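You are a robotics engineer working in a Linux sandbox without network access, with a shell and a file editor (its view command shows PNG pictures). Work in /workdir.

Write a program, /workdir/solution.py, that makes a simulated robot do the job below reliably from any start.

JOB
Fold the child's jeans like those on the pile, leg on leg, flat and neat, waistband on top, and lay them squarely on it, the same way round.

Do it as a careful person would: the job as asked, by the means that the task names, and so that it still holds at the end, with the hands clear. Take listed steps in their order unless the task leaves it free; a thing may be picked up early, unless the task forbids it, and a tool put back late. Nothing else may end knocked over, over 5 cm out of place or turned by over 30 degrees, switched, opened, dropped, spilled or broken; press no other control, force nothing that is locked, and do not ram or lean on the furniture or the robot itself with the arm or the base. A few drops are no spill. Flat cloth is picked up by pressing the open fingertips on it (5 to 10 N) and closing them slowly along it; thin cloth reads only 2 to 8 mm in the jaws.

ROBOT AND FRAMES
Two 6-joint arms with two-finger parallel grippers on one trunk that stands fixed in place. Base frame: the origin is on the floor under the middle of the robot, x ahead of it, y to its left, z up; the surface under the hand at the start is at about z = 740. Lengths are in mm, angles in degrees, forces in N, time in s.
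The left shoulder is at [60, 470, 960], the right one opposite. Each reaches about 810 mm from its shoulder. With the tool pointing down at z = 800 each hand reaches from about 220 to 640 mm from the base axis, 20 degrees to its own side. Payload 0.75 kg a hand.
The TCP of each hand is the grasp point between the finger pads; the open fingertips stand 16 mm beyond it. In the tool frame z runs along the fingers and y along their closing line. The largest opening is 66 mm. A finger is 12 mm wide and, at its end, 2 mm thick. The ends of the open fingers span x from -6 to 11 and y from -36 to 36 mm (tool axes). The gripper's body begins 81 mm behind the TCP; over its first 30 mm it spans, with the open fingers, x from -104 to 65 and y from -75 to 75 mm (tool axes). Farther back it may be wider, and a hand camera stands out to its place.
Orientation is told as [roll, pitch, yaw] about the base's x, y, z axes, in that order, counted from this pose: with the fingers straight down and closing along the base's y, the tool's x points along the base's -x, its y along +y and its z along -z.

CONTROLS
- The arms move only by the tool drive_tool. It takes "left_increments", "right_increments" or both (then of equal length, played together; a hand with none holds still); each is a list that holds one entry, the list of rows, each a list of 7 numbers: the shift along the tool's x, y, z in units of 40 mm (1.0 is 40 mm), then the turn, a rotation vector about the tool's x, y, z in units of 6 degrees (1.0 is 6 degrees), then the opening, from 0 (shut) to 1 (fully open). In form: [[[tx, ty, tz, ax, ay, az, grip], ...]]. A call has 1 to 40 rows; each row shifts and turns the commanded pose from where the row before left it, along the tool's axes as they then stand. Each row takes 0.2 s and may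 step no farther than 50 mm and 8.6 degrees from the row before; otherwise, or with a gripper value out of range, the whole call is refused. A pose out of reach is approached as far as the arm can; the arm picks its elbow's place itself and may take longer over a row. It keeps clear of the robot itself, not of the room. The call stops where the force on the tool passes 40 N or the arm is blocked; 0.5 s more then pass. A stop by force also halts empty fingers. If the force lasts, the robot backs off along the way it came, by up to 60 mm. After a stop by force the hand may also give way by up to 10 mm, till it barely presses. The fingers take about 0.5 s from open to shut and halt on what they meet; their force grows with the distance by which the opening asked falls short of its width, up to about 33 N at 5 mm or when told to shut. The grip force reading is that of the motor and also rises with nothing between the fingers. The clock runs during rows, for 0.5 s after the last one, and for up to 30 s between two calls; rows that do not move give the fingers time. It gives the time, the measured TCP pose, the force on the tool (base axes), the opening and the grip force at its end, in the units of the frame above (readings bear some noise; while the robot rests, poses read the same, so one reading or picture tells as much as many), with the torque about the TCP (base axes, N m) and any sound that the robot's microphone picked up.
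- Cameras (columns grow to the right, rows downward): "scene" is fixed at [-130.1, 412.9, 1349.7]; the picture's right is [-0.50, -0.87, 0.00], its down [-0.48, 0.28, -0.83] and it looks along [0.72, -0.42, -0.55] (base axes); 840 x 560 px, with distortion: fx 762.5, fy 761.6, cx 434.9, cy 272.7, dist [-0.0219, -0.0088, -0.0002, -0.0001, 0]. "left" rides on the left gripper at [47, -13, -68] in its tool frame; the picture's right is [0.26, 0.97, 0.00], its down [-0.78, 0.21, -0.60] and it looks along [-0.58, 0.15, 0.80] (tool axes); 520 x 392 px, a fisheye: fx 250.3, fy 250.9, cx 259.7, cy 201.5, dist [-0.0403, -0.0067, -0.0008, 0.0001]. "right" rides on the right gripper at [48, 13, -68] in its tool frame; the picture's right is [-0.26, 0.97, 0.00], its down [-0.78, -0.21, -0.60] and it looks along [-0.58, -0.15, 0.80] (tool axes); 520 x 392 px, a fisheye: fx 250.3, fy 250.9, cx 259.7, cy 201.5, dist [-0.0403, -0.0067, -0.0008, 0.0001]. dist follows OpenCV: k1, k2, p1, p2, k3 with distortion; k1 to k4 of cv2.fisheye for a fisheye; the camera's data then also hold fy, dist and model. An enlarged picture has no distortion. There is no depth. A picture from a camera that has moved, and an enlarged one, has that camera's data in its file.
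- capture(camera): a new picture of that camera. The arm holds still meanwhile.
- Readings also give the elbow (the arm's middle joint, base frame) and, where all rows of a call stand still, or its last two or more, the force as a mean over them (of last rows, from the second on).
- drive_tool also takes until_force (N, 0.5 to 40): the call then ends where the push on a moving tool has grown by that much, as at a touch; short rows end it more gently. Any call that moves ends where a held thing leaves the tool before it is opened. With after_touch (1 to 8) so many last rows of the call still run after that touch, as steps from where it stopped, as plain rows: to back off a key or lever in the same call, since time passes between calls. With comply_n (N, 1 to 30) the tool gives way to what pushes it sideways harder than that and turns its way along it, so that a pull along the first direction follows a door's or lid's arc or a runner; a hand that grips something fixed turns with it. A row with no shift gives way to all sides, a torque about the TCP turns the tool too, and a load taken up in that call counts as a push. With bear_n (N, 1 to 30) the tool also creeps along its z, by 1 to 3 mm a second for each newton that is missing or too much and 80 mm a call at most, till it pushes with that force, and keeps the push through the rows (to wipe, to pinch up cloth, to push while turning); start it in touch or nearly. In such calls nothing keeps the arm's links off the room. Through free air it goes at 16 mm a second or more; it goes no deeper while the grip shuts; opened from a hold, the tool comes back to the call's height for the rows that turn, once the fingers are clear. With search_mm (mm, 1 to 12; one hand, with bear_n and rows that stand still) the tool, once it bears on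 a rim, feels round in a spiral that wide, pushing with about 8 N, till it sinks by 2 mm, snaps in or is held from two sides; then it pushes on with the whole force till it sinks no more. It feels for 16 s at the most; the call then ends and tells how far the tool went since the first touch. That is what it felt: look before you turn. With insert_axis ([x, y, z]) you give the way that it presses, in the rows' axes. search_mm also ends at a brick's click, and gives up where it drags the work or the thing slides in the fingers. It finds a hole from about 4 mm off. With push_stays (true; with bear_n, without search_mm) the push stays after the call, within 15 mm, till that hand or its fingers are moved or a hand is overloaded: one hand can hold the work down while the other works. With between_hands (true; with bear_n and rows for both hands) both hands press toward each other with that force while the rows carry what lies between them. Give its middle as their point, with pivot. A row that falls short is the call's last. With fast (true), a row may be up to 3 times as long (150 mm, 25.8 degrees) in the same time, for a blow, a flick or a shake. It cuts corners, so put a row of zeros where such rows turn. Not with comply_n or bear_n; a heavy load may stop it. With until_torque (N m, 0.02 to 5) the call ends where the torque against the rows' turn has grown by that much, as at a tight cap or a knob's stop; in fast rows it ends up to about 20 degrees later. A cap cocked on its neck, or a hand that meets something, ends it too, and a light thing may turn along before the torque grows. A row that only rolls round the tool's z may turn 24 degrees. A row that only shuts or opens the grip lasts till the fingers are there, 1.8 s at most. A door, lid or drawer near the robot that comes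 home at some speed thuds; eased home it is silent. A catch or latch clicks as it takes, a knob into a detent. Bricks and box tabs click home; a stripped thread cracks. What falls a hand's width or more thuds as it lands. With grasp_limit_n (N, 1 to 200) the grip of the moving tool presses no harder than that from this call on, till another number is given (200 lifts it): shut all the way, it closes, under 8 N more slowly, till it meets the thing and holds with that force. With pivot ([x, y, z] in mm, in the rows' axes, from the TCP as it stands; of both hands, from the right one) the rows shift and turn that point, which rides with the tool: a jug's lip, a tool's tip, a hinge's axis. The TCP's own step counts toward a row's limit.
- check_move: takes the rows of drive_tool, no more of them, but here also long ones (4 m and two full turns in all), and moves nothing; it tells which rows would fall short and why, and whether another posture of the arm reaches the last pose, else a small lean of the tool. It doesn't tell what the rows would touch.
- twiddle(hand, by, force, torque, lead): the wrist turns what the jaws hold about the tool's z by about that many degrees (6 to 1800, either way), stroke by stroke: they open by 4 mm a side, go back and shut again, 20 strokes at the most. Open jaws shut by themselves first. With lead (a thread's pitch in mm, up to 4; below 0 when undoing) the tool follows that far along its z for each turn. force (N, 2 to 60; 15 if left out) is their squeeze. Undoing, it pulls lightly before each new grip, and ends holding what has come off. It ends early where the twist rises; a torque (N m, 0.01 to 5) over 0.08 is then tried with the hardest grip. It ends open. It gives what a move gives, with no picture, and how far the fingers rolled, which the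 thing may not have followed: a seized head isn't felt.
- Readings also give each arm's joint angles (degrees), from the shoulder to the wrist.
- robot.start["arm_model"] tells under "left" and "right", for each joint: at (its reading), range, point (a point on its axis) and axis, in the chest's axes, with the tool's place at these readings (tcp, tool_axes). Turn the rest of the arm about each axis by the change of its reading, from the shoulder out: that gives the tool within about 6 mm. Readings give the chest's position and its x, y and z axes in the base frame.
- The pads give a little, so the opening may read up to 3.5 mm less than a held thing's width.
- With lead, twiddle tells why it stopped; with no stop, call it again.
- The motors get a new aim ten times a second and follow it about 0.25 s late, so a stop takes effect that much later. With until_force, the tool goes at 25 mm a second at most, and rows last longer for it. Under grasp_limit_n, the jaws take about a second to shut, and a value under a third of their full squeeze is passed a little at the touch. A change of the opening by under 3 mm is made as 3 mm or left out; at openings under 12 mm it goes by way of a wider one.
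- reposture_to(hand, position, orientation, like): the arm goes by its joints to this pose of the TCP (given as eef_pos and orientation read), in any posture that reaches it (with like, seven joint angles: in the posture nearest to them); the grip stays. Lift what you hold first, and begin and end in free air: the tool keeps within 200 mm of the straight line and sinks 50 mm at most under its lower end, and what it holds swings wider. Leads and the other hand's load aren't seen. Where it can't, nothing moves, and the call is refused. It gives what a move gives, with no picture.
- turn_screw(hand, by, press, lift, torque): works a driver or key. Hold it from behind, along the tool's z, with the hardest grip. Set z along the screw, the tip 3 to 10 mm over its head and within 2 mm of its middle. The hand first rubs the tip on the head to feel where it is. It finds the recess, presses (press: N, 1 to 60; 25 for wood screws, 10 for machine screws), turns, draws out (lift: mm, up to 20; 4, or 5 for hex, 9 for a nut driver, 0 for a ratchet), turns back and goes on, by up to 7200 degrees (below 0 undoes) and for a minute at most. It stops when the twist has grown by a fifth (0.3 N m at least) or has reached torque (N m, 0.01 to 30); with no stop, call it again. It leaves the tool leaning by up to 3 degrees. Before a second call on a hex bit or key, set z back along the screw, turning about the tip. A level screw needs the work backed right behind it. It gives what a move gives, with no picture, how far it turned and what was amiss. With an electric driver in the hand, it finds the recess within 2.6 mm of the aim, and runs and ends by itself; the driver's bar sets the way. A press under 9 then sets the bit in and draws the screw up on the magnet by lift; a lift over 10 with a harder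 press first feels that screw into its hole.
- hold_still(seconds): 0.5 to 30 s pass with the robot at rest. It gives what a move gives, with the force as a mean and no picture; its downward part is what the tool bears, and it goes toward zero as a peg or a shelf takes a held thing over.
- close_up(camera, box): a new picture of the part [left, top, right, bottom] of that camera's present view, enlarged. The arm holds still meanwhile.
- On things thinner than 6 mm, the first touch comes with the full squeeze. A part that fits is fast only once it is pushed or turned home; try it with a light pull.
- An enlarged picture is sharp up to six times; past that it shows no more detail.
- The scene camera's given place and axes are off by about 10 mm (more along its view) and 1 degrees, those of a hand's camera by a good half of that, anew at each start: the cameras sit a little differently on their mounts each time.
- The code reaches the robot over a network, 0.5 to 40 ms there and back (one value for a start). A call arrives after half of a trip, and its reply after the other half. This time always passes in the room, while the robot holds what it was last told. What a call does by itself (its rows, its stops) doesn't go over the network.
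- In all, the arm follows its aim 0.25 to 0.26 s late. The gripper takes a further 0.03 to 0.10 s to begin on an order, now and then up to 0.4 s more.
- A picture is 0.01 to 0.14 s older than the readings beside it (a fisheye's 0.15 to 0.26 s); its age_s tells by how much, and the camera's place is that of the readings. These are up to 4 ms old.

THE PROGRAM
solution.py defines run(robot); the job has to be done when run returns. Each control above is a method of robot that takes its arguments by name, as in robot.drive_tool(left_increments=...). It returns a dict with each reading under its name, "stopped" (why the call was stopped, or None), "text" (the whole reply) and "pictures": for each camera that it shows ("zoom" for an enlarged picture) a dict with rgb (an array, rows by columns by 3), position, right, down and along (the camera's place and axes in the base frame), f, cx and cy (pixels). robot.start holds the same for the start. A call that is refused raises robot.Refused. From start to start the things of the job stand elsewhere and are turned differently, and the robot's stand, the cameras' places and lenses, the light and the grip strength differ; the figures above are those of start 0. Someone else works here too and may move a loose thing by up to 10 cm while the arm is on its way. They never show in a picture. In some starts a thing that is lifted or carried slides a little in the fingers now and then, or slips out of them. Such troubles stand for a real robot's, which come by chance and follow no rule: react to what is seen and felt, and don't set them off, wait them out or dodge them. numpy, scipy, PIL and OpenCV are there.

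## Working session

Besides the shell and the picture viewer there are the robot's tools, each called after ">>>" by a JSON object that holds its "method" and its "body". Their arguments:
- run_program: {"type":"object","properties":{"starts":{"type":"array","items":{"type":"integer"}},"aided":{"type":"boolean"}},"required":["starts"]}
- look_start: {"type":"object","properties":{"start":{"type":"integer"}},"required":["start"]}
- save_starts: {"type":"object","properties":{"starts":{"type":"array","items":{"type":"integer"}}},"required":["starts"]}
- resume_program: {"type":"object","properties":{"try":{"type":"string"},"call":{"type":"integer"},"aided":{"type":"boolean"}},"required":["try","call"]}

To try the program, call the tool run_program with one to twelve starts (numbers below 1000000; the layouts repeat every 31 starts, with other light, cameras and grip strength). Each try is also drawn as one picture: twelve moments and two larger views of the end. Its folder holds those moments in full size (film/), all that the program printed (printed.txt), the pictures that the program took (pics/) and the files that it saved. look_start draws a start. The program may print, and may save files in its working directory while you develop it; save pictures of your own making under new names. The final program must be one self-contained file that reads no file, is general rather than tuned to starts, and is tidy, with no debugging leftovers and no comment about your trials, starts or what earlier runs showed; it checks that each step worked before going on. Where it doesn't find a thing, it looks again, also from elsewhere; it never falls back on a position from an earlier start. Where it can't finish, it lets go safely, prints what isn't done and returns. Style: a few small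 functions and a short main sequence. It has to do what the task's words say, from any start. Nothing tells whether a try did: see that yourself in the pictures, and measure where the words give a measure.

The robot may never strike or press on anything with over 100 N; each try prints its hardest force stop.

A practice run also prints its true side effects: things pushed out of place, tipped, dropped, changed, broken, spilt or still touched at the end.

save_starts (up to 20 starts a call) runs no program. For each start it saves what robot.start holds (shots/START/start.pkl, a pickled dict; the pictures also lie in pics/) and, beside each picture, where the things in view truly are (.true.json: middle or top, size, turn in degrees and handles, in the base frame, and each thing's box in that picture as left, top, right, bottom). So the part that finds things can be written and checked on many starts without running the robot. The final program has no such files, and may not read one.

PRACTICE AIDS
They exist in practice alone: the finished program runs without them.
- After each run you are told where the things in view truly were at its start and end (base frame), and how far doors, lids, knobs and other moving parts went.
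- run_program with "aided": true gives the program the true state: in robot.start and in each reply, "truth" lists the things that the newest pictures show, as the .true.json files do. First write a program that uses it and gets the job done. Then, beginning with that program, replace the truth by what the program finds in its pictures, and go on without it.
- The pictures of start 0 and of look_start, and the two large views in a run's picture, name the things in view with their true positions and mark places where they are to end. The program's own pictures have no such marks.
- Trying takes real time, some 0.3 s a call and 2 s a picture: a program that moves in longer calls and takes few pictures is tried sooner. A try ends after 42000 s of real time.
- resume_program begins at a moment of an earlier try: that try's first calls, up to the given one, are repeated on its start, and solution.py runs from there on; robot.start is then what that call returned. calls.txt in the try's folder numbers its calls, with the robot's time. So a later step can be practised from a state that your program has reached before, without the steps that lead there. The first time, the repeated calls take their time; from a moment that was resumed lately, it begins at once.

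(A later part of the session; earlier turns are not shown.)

View /workdir/view/a.png

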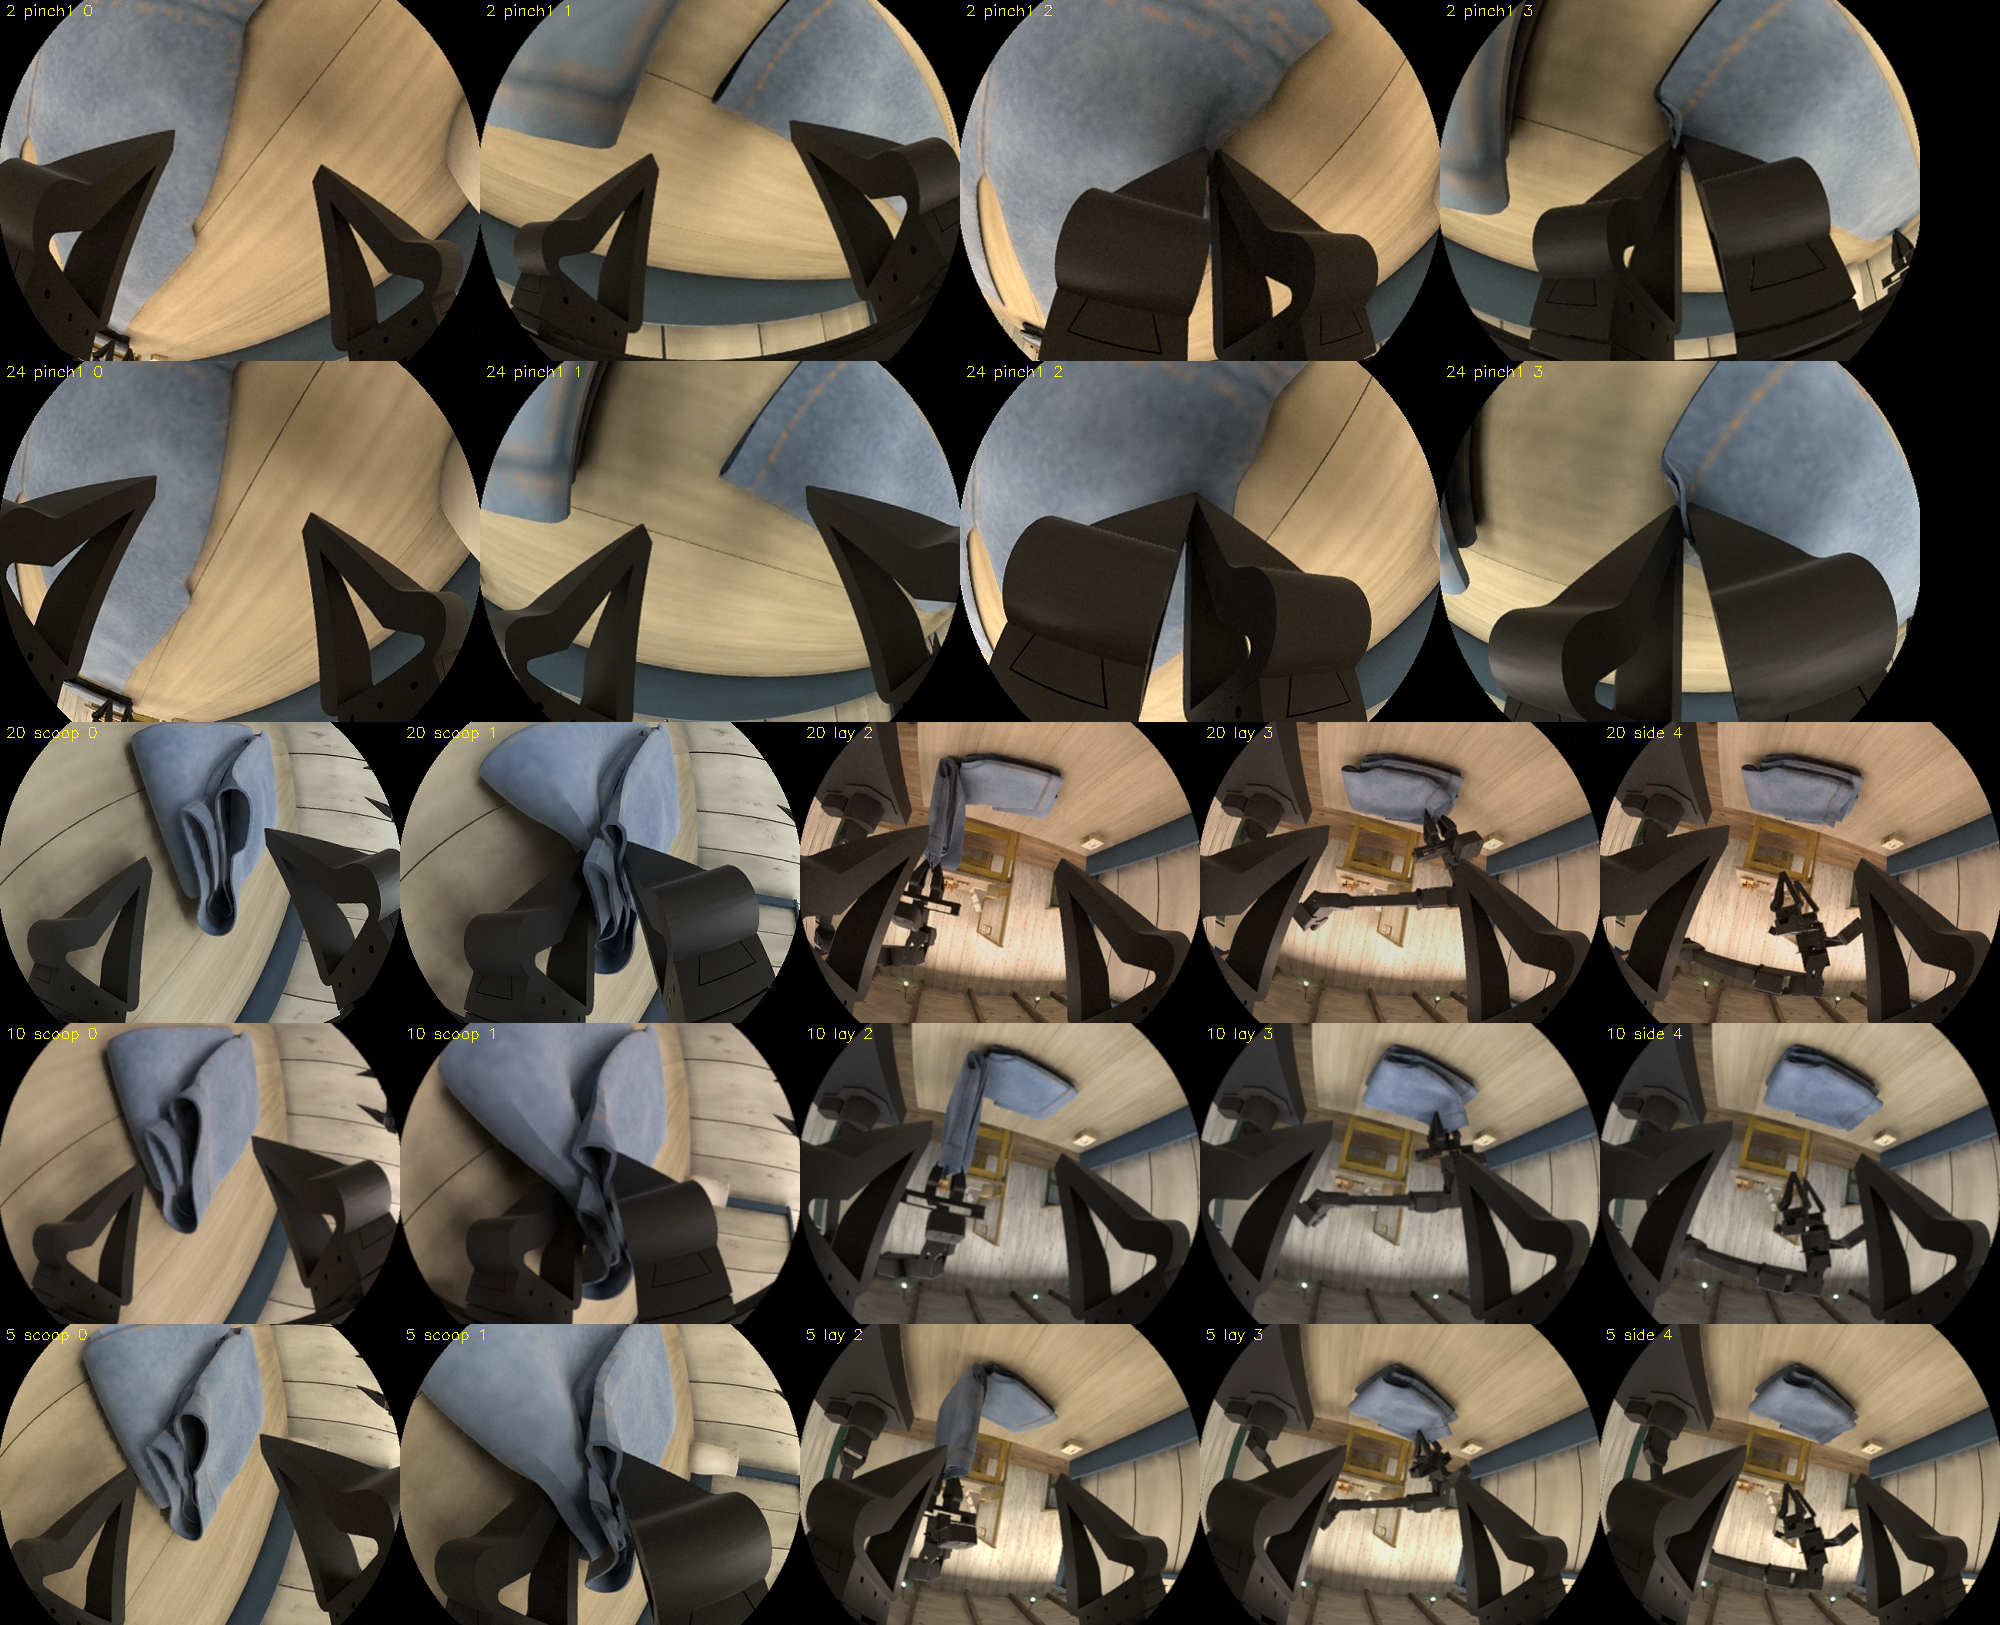

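```bash
cd /workdir/dev; ls; wc -l core.py see.py job.py head.py; cat head.py; cat job.py
```

```text
ba.py
bias.py
build.sh
cc.py
clear.py
clear2.py
core.py
core_021.py
core_e13.py
dbg.py
e0.py
e1.py
e10.py
e11.py
e12.py
e13.py
e2.py
e3.py
e4.py
e5.py
e6.py
e7.py
e8.py
e9.py
edge.py
ends.py
ev.py
ev2.py
ev3.py
far.py
final.sh
grid.py
head.py
j2.py
job.py
job_020.py
job_021.py
job_022.py
job_023.py
job_024.py
job_e11.py
job_e13.py
judge.py
keys.py
kin.py
lay.py
layouts.py
lib0.py
lib1.py
mock.py
mos.py
pe.py
pv.py
raw.py
res.py
sc.py
score.py
see.py
see_021.py
see_e13.py
sheet.py
show.py
solution_024.py
state.py
sv.py
t1.py
t2.py
t3.py
t4.py
t5.py
t6.py
t7.py
t8.py
t9.py
vis.py
  355 core.py
  134 see.py
  481 job.py
    7 head.py
  977 total
"""Fold a pair of child's jeans leg on leg and in thirds, and lay them squarely on the pile.

The hands' cameras first look over the table, which also shows how far the arms are off their readings.
The far leg is turned onto the near one, the hems are folded over the knees and the waist over both.
The packet is then lifted by its waistband end and laid down along the pile.
Lengths are in mm, angles in degrees, forces in N.
"""


# ---------------------------------------------------------------- looking

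# Fingertip place, yaw and lean of the views from which the cameras are checked against each other.
SURVEY = {"left": [(400, 330, 1020, 0, -25), (380, 200, 1020, 0, -30), (340, 300, 900, -50, 0),
                   (500, 400, 900, -90, 0), (540, 250, 870, 60, 0), (520, 330, 850, 0, 15)],
          "right": [(400, -385, 1030, 0, -25), (320, -120, 975, 0, -15), (330, -150, 900, 50, 0),
                    (480, -230, 900, 90, 0), (470, -120, 900, -60, 0), (540, -150, 870, 0, 20)]}
WATCHING = vec(400, -70, 1050), tool(-85, 42, -85)  # from here the left hand sees the pile


def look_from(arms, poses):
    arms.move({h: [pose, pose] for h, pose in poses.items()})
    return [arms.picture(h) for h in poses]


def look_at(arms, spots):
    """Two pictures by each hand from as steeply above its spot as it can reach."""
    pictures = []
    for swing in (-20, 20):
        poses = {}
        for hand, spot in spots.items():
            yaw = heading(arms.from_shoulder(hand, spot)) + swing
            for lean in range(24, -30, -3):
                poses[hand] = vec(*spot[:2], 1010) - (75 - 3.5 * lean) * bearing(yaw), tool(yaw, -lean, yaw)
                if arms.stretch(hand, *poses[hand]) < 560:
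                    break
        pictures += look_from(arms, poses)
    return pictures


def survey(arms, aside):
    """Look over the whole table, measure the arms' errors if that is still needed, and find pile, jeans and wall."""
    tag("survey")  # dev
    pictures = [arms.picture(h) for h in HANDS]
    for views in zip(*SURVEY.values()):
        pictures += look_from(arms, {h: arms.reachable(h, vec(x, y + aside, z), tool(yaw + aside / 3, lean))
                                     for h, (x, y, z, yaw, lean) in zip(HANDS, views)})
    if not arms.proven:
        errors, misfit = calibrate(pictures)
        note("misfit", (misfit * 100).astype(int), {h: np.r_[np.degrees(e[:6])] for h, e in errors.items()})  # dev
        check(np.median(misfit) < 0.15, "the pictures of the table don't agree")
        arms.correct(errors)
    pile = look_at_pile(arms, find_pile(pictures))
    beside_pile = [picture for picture in pictures if picture["position"][1] > pile.middle()[1] + 80]
    return pile, find_jeans(beside_pile, pile, -90), find_wall(pictures)


def look_at_pile(arms, guess):
    """The pile from above, with u running toward its waistband."""
    tag("pile")  # dev
    pictures = look_at(arms, {"right": guess.middle()})
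    pile = find_pile(pictures)
    seen("pile", pile)  # dev
    return Outline(pile.points, pile.direction - 180) if waistband_mark(pictures, pile) < 0.4 else pile


def look_at_jeans(arms, guess, pile):
    """Look at the jeans where they ought to lie, and again where they do if that is elsewhere."""
    for _ in range(3):
        middle = guess.middle()
        if guess.length > 1.5 * pile.length:
            spots = {"left": guess.at(0.2 * guess.length, 0), "right": guess.at(0.8 * guess.length, 0)}
        else:
            spots = {"right": middle}
            arms.move({"left": (vec(400, max(middle[1], 0) + 250, 970), tool(-90))})
        guess = find_jeans(look_at(arms, spots), pile, guess.direction)
        seen("jeans", guess)  # dev
        if np.linalg.norm(guess.middle() - middle) < 70:
            return guess
    raise Trouble("the jeans don't stay where I look for them")


def look_at_free_end(arms, strip, pile):
    """The strip whose waist the left hand holds, placed by where the right hand sees its other end."""
    found = find_jeans(look_at(arms, {"right": strip.at(strip.length - 95, 0)}), pile, strip.direction)
    placed = strip.placed(found.at(found.length - strip.length, (strip.width - found.width) / 2), found.direction)
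    seen("end of strip", found); note("moved by", *strip.place_of(placed.origin), "turn", placed.direction - strip.direction)  # dev
    check(abs(strip.place_of(placed.origin)[0]) < 60, "the strip isn't as long as it should be")
    return placed


def watch_pile(arms):
    """The pile as the left hand sees it from the side, which serves only to tell changes; None if it doesn't."""
    pictures = look_from(arms, {"left": WATCHING})
    with suppress(Trouble):
        return find_pile(pictures)


def follow_pile(pile, before, now):
    """The pile, moved as far as two looks from the same place differ."""
    if not (before and now):
        return pile
    shift, swing = now.middle() - before.middle(), (now.direction - before.direction + 90) % 180 - 90
    note("pile from left", shift[:2], "turn", swing, "gap", size_gap(now, before), "abs", (now.middle() - pile.middle())[:2])  # dev
    if np.linalg.norm(shift) < 15 + size_gap(now, before):
        return pile
    direction = pile.direction + swing
    return pile.placed(pile.middle() + shift - pile.length / 2 * bearing(direction), direction)


# ---------------------------------------------------------------- gripping

HOVER = 32  # the height from which a pinch takes its last look
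SCOOP_LEAN = 59  # flat enough for the lower fingertip to slide along the table
END_DEPTH, PACKET_DEPTH = 18, 36  # how far it slides under an end of the jeans and under the folded packet


def edge_miss(picture, cloth, edge, outward, limit):
    """How far beyond the expected point a close picture shows the cloth's edge, with its dark openings."""
    out, side, _ = np.moveaxis(grid(np.arange(-30, 31), np.arange(-3, 4), 0), -1, 0)
    points = edge + out[..., None] * bearing(outward) + side[..., None] * bearing(outward + 90)
    denim, light, _ = sample(picture, points)[0].mean(axis=1).T
    miss = np.sum((denim > 0.5) | (light < np.log(0.22 * picture["wood"][0]))) - 30.5
    note("edge miss", miss, "bare%", 100 * bare_share(picture, cloth)); SAVE["marks"].setdefault(SAVE["tag"], []).extend([edge, edge + miss * bearing(outward)])  # dev
    check(abs(miss) < limit and bare_share(picture, cloth) < 0.2, "the jeans aren't where I saw them")
    return miss


def touch_down(arms, aims, force):
    """Lower each hand over its aim, step by step, till a fingertip presses on the table."""
    for step in range(14):
        shifts = {}
        for hand, aim in aims.items():
            (tip, axes), missing = arms.pose(hand), force - arms.reply[hand + "_wrist_force"][2]
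            height = tip[2] - HALF_OPENING * abs(axes[2, 1]) - TABLE
            if step < 2:
                shifts[hand] = (aim - tip) * [1, 1, 0] + ((16, 5)[step] - height) * UP
            elif height > 12 or missing > 0:
                shifts[hand] = -max(height - 5, 1.2 + 0.5 * missing) * UP
        if not shifts:
            return
        arms.shift(shifts, step=12)
    raise Trouble("the fingers don't get down to the table")


def check_hold(arms, hands, thickness=1.0):
    check(all(arms.width(hand) > thickness for hand in hands), "the cloth isn't in the fingers")


def pinch_pose(arms, hand, spot, outward):
    """The open hand with its inner fingertip over a spot, leaning sideways as far as reach needs; None if it can't."""
    tip = spot + HALF_OPENING * bearing(outward) + HOVER * UP
    yaw = outward - 90 * np.sign(arms.from_shoulder(hand, tip) @ bearing(outward - 90))
    for lean in range(0, 43):
        if arms.stretch(hand, tip, tool(yaw, lean, yaw)) < MOST_STRETCH:
            return tip, tool(yaw, lean, yaw)
    return None


def pinch(arms, cloth, spots):
    """Pinch the cloth's edge at each hand's (spot, outward heading); return where the inner fingertips held it."""
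    hover = {h: pinch_pose(arms, h, *spots[h]) for h in spots}
    arms.move({h: [(tip + 50 * UP, axes), (tip, axes), (tip, axes)] for h, (tip, axes) in hover.items()})
    aims = {}
    for hand, (spot, outward) in spots.items():
        edge = spot + cloth.to_edge(spot, outward) * bearing(outward) + 6 * UP
        aims[hand] = hover[hand][0] + edge_miss(arms.picture(hand), cloth, edge, outward, 13) * bearing(outward)
    touch_down(arms, aims, 8)
    held = {h: arms.pose(h)[0] - HALF_OPENING * bearing(outward) for h, (_, outward) in spots.items()}
    paths = {h: [(arms.goal[h][0] - inward * bearing(outward), arms.goal[h][1]) for inward in np.linspace(12, 45, 11)]
             for h, (_, outward) in spots.items()}
    arms.follow(paths, {h: 0.0 for h in spots}, grasp_limit_n=25)
    [arms.picture(h) for h in spots]  # dev
    check_hold(arms, spots)
    return held


def scooping(hand, direction, lean):
    """The tool pointing toward a heading, one finger above the other."""
    return tool(direction + (90 if hand == "left" else -90), lean, direction)


def scoop_heading(hand, edge, inward, wall):
    """The heading nearest to inward that keeps the hand off the robot's body and the wrist off the wall."""
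    for direction in inward + np.arange(0, 50, 2) * (-1 if hand == "left" else 1):
        axes = scooping(hand, direction, SCOOP_LEAN)
        wrist, camera = edge - WRIST_TO_TIP * axes[:, 2], edge + axes @ vec(65, 0, -100)
        if min(wrist[0] - 55, camera[0]) > 190 and wrist[1] < wall - 25:
            return direction
    raise Trouble("there is no room for the hand at the end of the jeans")


def scoop(arms, hand, cloth, wall, depth, thickness):
    """Slide the lower finger so far under the hand's own end of the cloth and shut; return the (u, v) held."""
    u, outward = (25, cloth.direction + 180) if hand == "left" else (cloth.length - 25, cloth.direction)
    inside = cloth.at(u, cloth.middle_at(u)) - 35 * bearing(outward)
    edge = inside + cloth.to_edge(inside, outward) * bearing(outward)
    direction = scoop_heading(hand, edge, outward + 180, wall)
    axes, ahead = scooping(hand, direction, SCOOP_LEAN), bearing(direction)
    sideways = (ahead @ cloth.across) * cloth.across
    edge -= (depth + 25) * sideways
    above = HALF_OPENING * axes[:, 1] * np.sign(axes[2, 1])
    ready = edge - 14 * ahead + above + 22 * UP
    approach = [(ready + 90 * UP, scooping(hand, direction, 35)), (ready + 40 * UP, axes), (ready, axes), (ready, axes)]
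    arms.move({hand: approach})
    miss = edge_miss(arms.picture(hand), cloth, edge - 22 * cloth.across + 2 * UP, direction + 180, 27)
    touch_down(arms, {hand: edge - (miss + 8) * ahead + above}, 6)
    tip = arms.goal[hand][0] + 0.3 * (arms.reply[hand + "_wrist_force"][2] - 4) * UP
    gap = (edge + above - arms.pose(hand)[0]) @ ahead - miss + 8
    arms.move({hand: [(tip + gap * ahead, axes), (tip + (gap + depth) * ahead + 3 * UP, axes)]}, step=7)
    arms.set_grip({hand: 0.0}, grasp_limit_n=33)
    arms.picture(hand); note(hand, "scooped", *cloth.place_of(arms.pose(hand)[0] + miss * ahead), "swerve", direction - outward - 180, "w", arms.width(hand))  # dev
    if arms.width(hand) < thickness:
        arms.set_grip({hand: 1.0})
        arms.move({hand: approach[::-1]}, step=15)
        raise Trouble("the fingers didn't get round all the layers")
    return cloth.place_of(arms.pose(hand)[0] + miss * ahead - 25 * sideways)


def let_go(arms, hands):
    arms.set_grip({h: 1.0 for h in hands})
    arms.move({h: arms.reachable(h, arms.goal[h][0] + 90 * UP, arms.goal[h][1]) for h in hands}, step=30)


def back_off(arms, hands):
    """Set down whatever these hands hold, let go and bring them back up."""
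    tag("back off")  # dev
    for hand in hands:
        with suppress(Trouble, arms.robot.Refused):
            if arms.grip[hand] < 1 < arms.width(hand):
                arms.shift({hand: (TABLE + 25 - arms.pose(hand)[0][2]) * UP}, step=15, until_force=15)
    with suppress(Trouble, arms.robot.Refused):
        let_go(arms, hands)
    for hand in hands:
        with suppress(arms.robot.Refused):
            arms.go_home(hand)


# ---------------------------------------------------------------- folding

HEM_ROOM = 165  # what the right hand needs between the hems and the pile
LANE_Y, WAIST_Y = 375, 470  # where the waist lies for the second and the third fold
BEND = 26  # the length of cloth that the fold at the waist takes up
# The flanks of the open fingers and the camera's housing, from the fingertips, and the room that each needs.
HAND_BULK = [(vec(0, -57, -52), 30), (vec(0, 57, -52), 30), (vec(60, 13, -90), 8)]


def far_leg_spots(arms, jeans):
    """Where to pinch the far leg, at its hip and at its hem's corner: each hand's (spot, outward heading)."""
    across, spots = jeans.direction + 90, {}
    hip = jeans.at(85, jeans.to_edge(jeans.at(85, 0), across) - 25)
    corner = jeans.points[np.argmax(jeans.points @ bearing(across - 45))] - 29 * bearing(across - 45) + TABLE * UP
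    for hand, spot, slants in (("left", hip, range(18, 70, 5)), ("right", corner, range(-45, -75, -5))):
        headings = [across + slant for slant in slants if pinch_pose(arms, hand, spot, across + slant)]
        check(headings, "the jeans are out of reach")
        spots[hand] = spot, headings[0]
    return spots


def pile_in_the_way(arms, jeans, pile):
    """Whether the right hand would touch the pile as it pinches the far hem."""
    tip, axes = pinch_pose(arms, "right", *far_leg_spots(arms, jeans)["right"])
    for part, margin in HAND_BULK:
        point = tip - HOVER * UP + axes @ part
        beside = np.linalg.norm(pile.points[:, :2] - point[:2], axis=1).min()
        note("bulk gap", np.hypot(beside, max(point[2] - PILE_TOP, 0)))  # dev
        if np.hypot(beside, max(point[2] - PILE_TOP, 0)) < margin:
            return True
    return False


def make_room(arms, jeans, pile, wall):
    """Draw the open jeans a little away from the pile; return both as they lie then."""
    tag("room")  # dev
    waist = scoop(arms, "left", jeans, wall, END_DEPTH, 0.5)
    jeans = draw_by_waist(arms, jeans, waist, 40, wall - 115)  # the hand has to fit behind the waist again
    let_go(arms, ["left"])
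    pile = look_at_pile(arms, pile)
    return look_at_jeans(arms, jeans, pile), pile


def fold_leg_on_leg(arms, jeans):
    """Turn the far leg over onto the near one; return where the strip ought to lie."""
    tag("pinch1")  # dev
    spots = far_leg_spots(arms, jeans)
    held = pinch(arms, jeans, spots)
    arms.proven = True
    tag("fold1")  # dev
    paths = {h: [] for h in HANDS}
    for hand in HANDS:
        (u, v), axes = jeans.place_of(held[hand]), arms.goal[hand][1]
        upright, slant = turn_between(axes, tool(yaw_of(axes))), spots[hand][1] - jeans.direction - 90
        note(hand, "held", u, v, "slant", slant, "lean", np.degrees(np.linalg.norm(upright)))  # dev
        for share in np.arange(1, 17) / 16:
            side, rise = np.cos(np.pi * share), np.sin(np.pi * share)
            if hand == "left":
                height = 0.92 * v * rise + 6 + 19 * share ** 2
                tip = jeans.at(u + 8 * rise - 4 * share, v * side + 16 * share, height)
            else:
                height = np.interp(side, [-1, -0.45, 0, 0.55, 0.9, 1], [20, 70, 120, 100, 45, 6])
                tip = jeans.at(u - 8 * rise + 2 * share, v * side - 6 * share, height)
            swing = np.radians(-2 * slant) * np.clip((share - 0.15) / 0.65, 0, 1)
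            paths[hand].append(arms.reachable(hand, tip, turn(swing * UP) @ turn(0.45 * share * upright) @ axes))
    arms.follow(paths)
    arms.settle({h: path[-1] for h, path in paths.items()})
    [arms.picture(h) for h in HANDS]  # dev
    check_hold(arms, HANDS)
    let_go(arms, HANDS)
    tag("strip")  # dev
    return jeans.placed(jeans.at(0, -jeans.width / 4), jeans.direction)


def turn_over(arms, hand, cloth, end, height):
    """Carry the end that a hand holds in an arc to a point, mirroring the tool's yaw as the cloth turns; let go."""
    start, axes = arms.goal[hand]
    swing = turn_between(axes, tool(2 * (cloth.direction + 90) - yaw_of(axes)))
    path = []
    for share in np.linspace(0, 1, int(np.linalg.norm(end - start) / 21))[1:]:
        tip = start + (end - start) * (1 - np.cos(np.pi * share)) / 2 + height * np.sin(np.pi * share) * UP
        path.append(arms.reachable(hand, tip, turn(swing * min(1, 1.3 * share)) @ axes))
    arms.follow({hand: path})
    arms.settle({hand: path[-1]})
    arms.picture(hand)  # dev
    check_hold(arms, [hand])
    let_go(arms, [hand])


def draw_by_waist(arms, strip, waist, distance, wall):
    """Draw the cloth so far to the left as the wall allows, in line with its middle so that it doesn't turn."""
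    tip, axes = arms.goal["left"]
    line, upright = strip.at(*waist) - strip.at(290, -10), tool(yaw_of(axes))
    pull = line * max(min(distance, wall - 65 - tip[1]), 0) / line[1]
    arms.move({"left": [(tip + 3 * UP, upright), (tip + 3 * UP + pull, upright)]}, step=20)
    check_hold(arms, ["left"])
    return strip.placed(strip.origin + pull, strip.direction)


def take_hems(arms, strip, pile, wall):
    """Scoop up the hems while the left hand keeps the waist; return the strip as it lies and the (u, v) held."""
    for tries_left in (2, 1, 0):
        try:
            tag("hem")  # dev
            strip = look_at_free_end(arms, strip, pile)
            return strip, scoop(arms, "right", strip, wall, END_DEPTH, 2.5)
        except Trouble as trouble:
            check(tries_left, trouble)
            note("HEM TROUBLE", trouble)  # dev
            back_off(arms, ["right"])


def fold_hems(arms, strip, waist, pile, wall):
    """Stretch the strip out in front of the robot and fold its hems over the knees; return the doubled strip."""
    u, v = strip.place_of(pile.points)
    room = np.min(u[np.abs(v - strip.middle_at(strip.length - 25)) < 125], initial=np.inf) - strip.length
    note("room", room)  # dev
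    strip = draw_by_waist(arms, strip, waist, max(HEM_ROOM - room, 5), wall)
    strip, (u, v) = take_hems(arms, strip, pile, wall)
    tag("fold2")  # dev
    lane = strip.placed(vec(np.clip(strip.middle()[0], 360, 395), LANE_Y, 0), -90)
    square = turn(np.radians(lane.direction - strip.direction) * UP)
    tip, raised = arms.goal["right"][0], tool(yaw_of(arms.goal["right"][1]), 25, strip.direction + 180)
    left_way = [arms.goal["left"], (lane.at(*waist, 30), square @ arms.goal["left"][1])]
    right_way = [(tip + 65 * UP - 10 * strip.along, raised), (lane.at(u - 20, v, 95), square @ raised)]
    arms.move({"left": left_way, "right": right_way}, step=25)
    check_hold(arms, HANDS)
    lane.length = 2 * pile.length + BEND
    turn_over(arms, "right", lane, lane.at(2 * lane.length - u, v - 9, 26), 55)
    return lane


def fold_waist(arms, strip, waist, pile, wall):
    """Draw the doubled strip clear of the pile and lay its waistband on the fold of the hems."""
    tag("doubled")  # dev
    u, v = waist
    strip = draw_by_waist(arms, strip, waist, WAIST_Y - u - arms.goal["left"][0][1], wall)
    strip = look_at_free_end(arms, strip, pile)
    arms.move({"right": (vec(400, -230, 1000), tool(20))})
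    tag("fold3")  # dev
    turn_over(arms, "left", strip, strip.at(strip.length - u + 2, v - 1, 38), 135)
    return pile.placed(strip.at(strip.length - pile.length, 0), strip.direction)


def fold_in_thirds(arms, strip, pile, wall):
    """Fold the hems over the knees, unless that is done, and the waist over both; return where that ought to lie."""
    tag("waist")  # dev
    waist = scoop(arms, "left", strip, wall, END_DEPTH, 3.0)
    if strip.length > 2.45 * pile.length:
        strip = fold_hems(arms, strip, waist, pile, wall)
    return fold_waist(arms, strip, waist, pile, wall)


# ---------------------------------------------------------------- laying it on the pile

TWIST = 2.5  # how far the hanging packet turns in the fingers


def lift_packet(arms, packet, pile, wall):
    """Take the packet by its waistband end and let it hang in front of the pile; return the (u, v) held."""
    tag("scoop")  # dev
    u, v = scoop(arms, "right", packet, wall, PACKET_DEPTH, 10)
    tag("carry")  # dev
    tip, inward, high = arms.pose("right")[0], packet.direction + 180, PILE_TOP + u + 30
    before_pile = vec(min(pile.origin[0], 290), pile.origin[1], high)
    way = [(tip + 50 * UP + 20 * packet.along, scooping("right", inward, 50)),
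           (tip + 140 * UP + 80 * packet.along, scooping("right", inward, 30)),
           (tip * [1, 1, 0] + 170 * packet.along + high * UP, scooping("right", inward + 30, 0)),
           (before_pile, scooping("right", max(pile.direction, 0) + 180, 0))]
    arms.move({"right": [arms.reachable("right", *pose) for pose in way],
               "left": [arms.goal["left"]] * 2 + [(vec(400, 120, 1000), tool(-85, 20, -85)), WATCHING]}, step=28)
    check_hold(arms, ["right"], 8)
    return u, v


def lay_on_pile(arms, packet, pile, u, v):
    """Set the lower end of the packet, held at (u, v), on the pile's first edge and lay it down along the pile."""
    tag("lay")  # dev
    pile = pile.placed(pile.origin, pile.direction - TWIST)
    top, near, back = PILE_TOP - TABLE, (pile.length - packet.length) / 2 + 3, pile.direction + 180
    last_axes = arms.reachable("right", pile.at(near + u, v, top + 28), scooping("right", back, 45))[1]
    reach = u - np.interp(-last_axes[:, 2] @ pile.along, [0, 0.5], [17, 6])  # an upright hand takes up more cloth
    path = [arms.reachable("right", pile.at(near + reach * np.sin(angle), v, top + 28 + (u - 38) * np.cos(angle)),
                           scooping("right", back, np.degrees(angle) / 2)) for angle in np.linspace(0, np.pi / 2, 15)]
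    arms.move({"right": (path[0][0] + 40 * UP, path[0][1])}, step=25)
    arms.move({"right": path[0]}, step=20)
    arms.picture("left")  # dev
    arms.follow({"right": path[1:]})
    arms.settle({"right": path[-1]})
    arms.picture("left"); note("release lean", np.degrees(np.arcsin(-path[-1][1][:, 2] @ pile.along))); tag("release")  # dev
    check_hold(arms, ["right"], 8)


def slide_out(arms, pile):
    """Open the right hand and draw its lower finger out from under the jeans on the pile."""
    arms.shift({"right": 10 * UP}, step=4, grips={"right": 0.6})
    tip, back = arms.goal["right"][0], pile.direction + 180
    way = [arms.reachable("right", tip + out * pile.along + up * UP, scooping("right", back, lean))
           for out, up, lean in ((45, 30, 25), (65, 100, 10))]
    arms.move({"right": way}, step=15)
    arms.set_grip({"right": 1.0})


def overhang(arms, pile):
    """Look how far the jeans on the pile stand over its edges."""
    tag("end")  # dev
    patches = denim_patches(look_at(arms, {"right": pile.middle()}), PILE_TOP + 33, 100)
    check(patches, "I don't see the jeans on the pile")
    u, v = pile.place_of(min(patches, key=lambda patch: patch[:, 1].mean()))
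    seen("end", Outline(min(patches, key=lambda patch: patch[:, 1].mean()), pile.direction)); note("over", -np.percentile(u, 1), np.percentile(u, 99) - pile.length, np.percentile(np.abs(v), 98) - pile.width / 2); tag("side"); arms.picture("left")  # dev
    first, last = np.percentile(u, [1, 99])
    return max(-first, last - pile.length, np.percentile(np.abs(v), 98) - pile.width / 2)


# ---------------------------------------------------------------- the job

def fold_and_stack(arms, aside):
    """Look how far the jeans are folded and do the rest; return how far they stand over the pile's edges."""
    pile, jeans, wall = survey(arms, aside)
    seen("jeans", jeans); note("wall", wall); SAVE["wall"] = wall  # dev
    if legs_apart(jeans):
        if pile_in_the_way(arms, jeans, pile):
            jeans, pile = make_room(arms, jeans, pile, wall)
        jeans = fold_leg_on_leg(arms, jeans)
    jeans = look_at_jeans(arms, jeans, pile)
    check(jeans.width < 1.3 * pile.width, "the jeans don't lie leg on leg")
    if jeans.length > 1.5 * pile.length:
        jeans = fold_in_thirds(arms, jeans, pile, wall)
    pile, watched = look_at_pile(arms, pile), watch_pile(arms)
    tag("packet")  # dev
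    jeans = look_at_jeans(arms, jeans, pile)
    check(size_gap(jeans, pile) < 50, "the folded jeans aren't the size of those on the pile")
    held = lift_packet(arms, jeans, pile, wall)
    pile = follow_pile(pile, watched, watch_pile(arms))
    lay_on_pile(arms, jeans, pile, *held)
    slide_out(arms, pile)
    return overhang(arms, pile)


def run(robot):
    arms = Arms(robot)
    for aside in (0, 25, -25, 12, -12):
        try:
            over = fold_and_stack(arms, aside)
            print("Done" if over < 25 else f"Not done: the jeans stand {over:.0f} mm over the pile's edge")
            return
        except (Trouble, robot.Refused, ValueError) as trouble:
            print("Trouble:", trouble)
            note("TROUBLE", trouble)  # dev
            back_off(arms, HANDS)
    print("Not done: the jeans aren't folded and on the pile")
```

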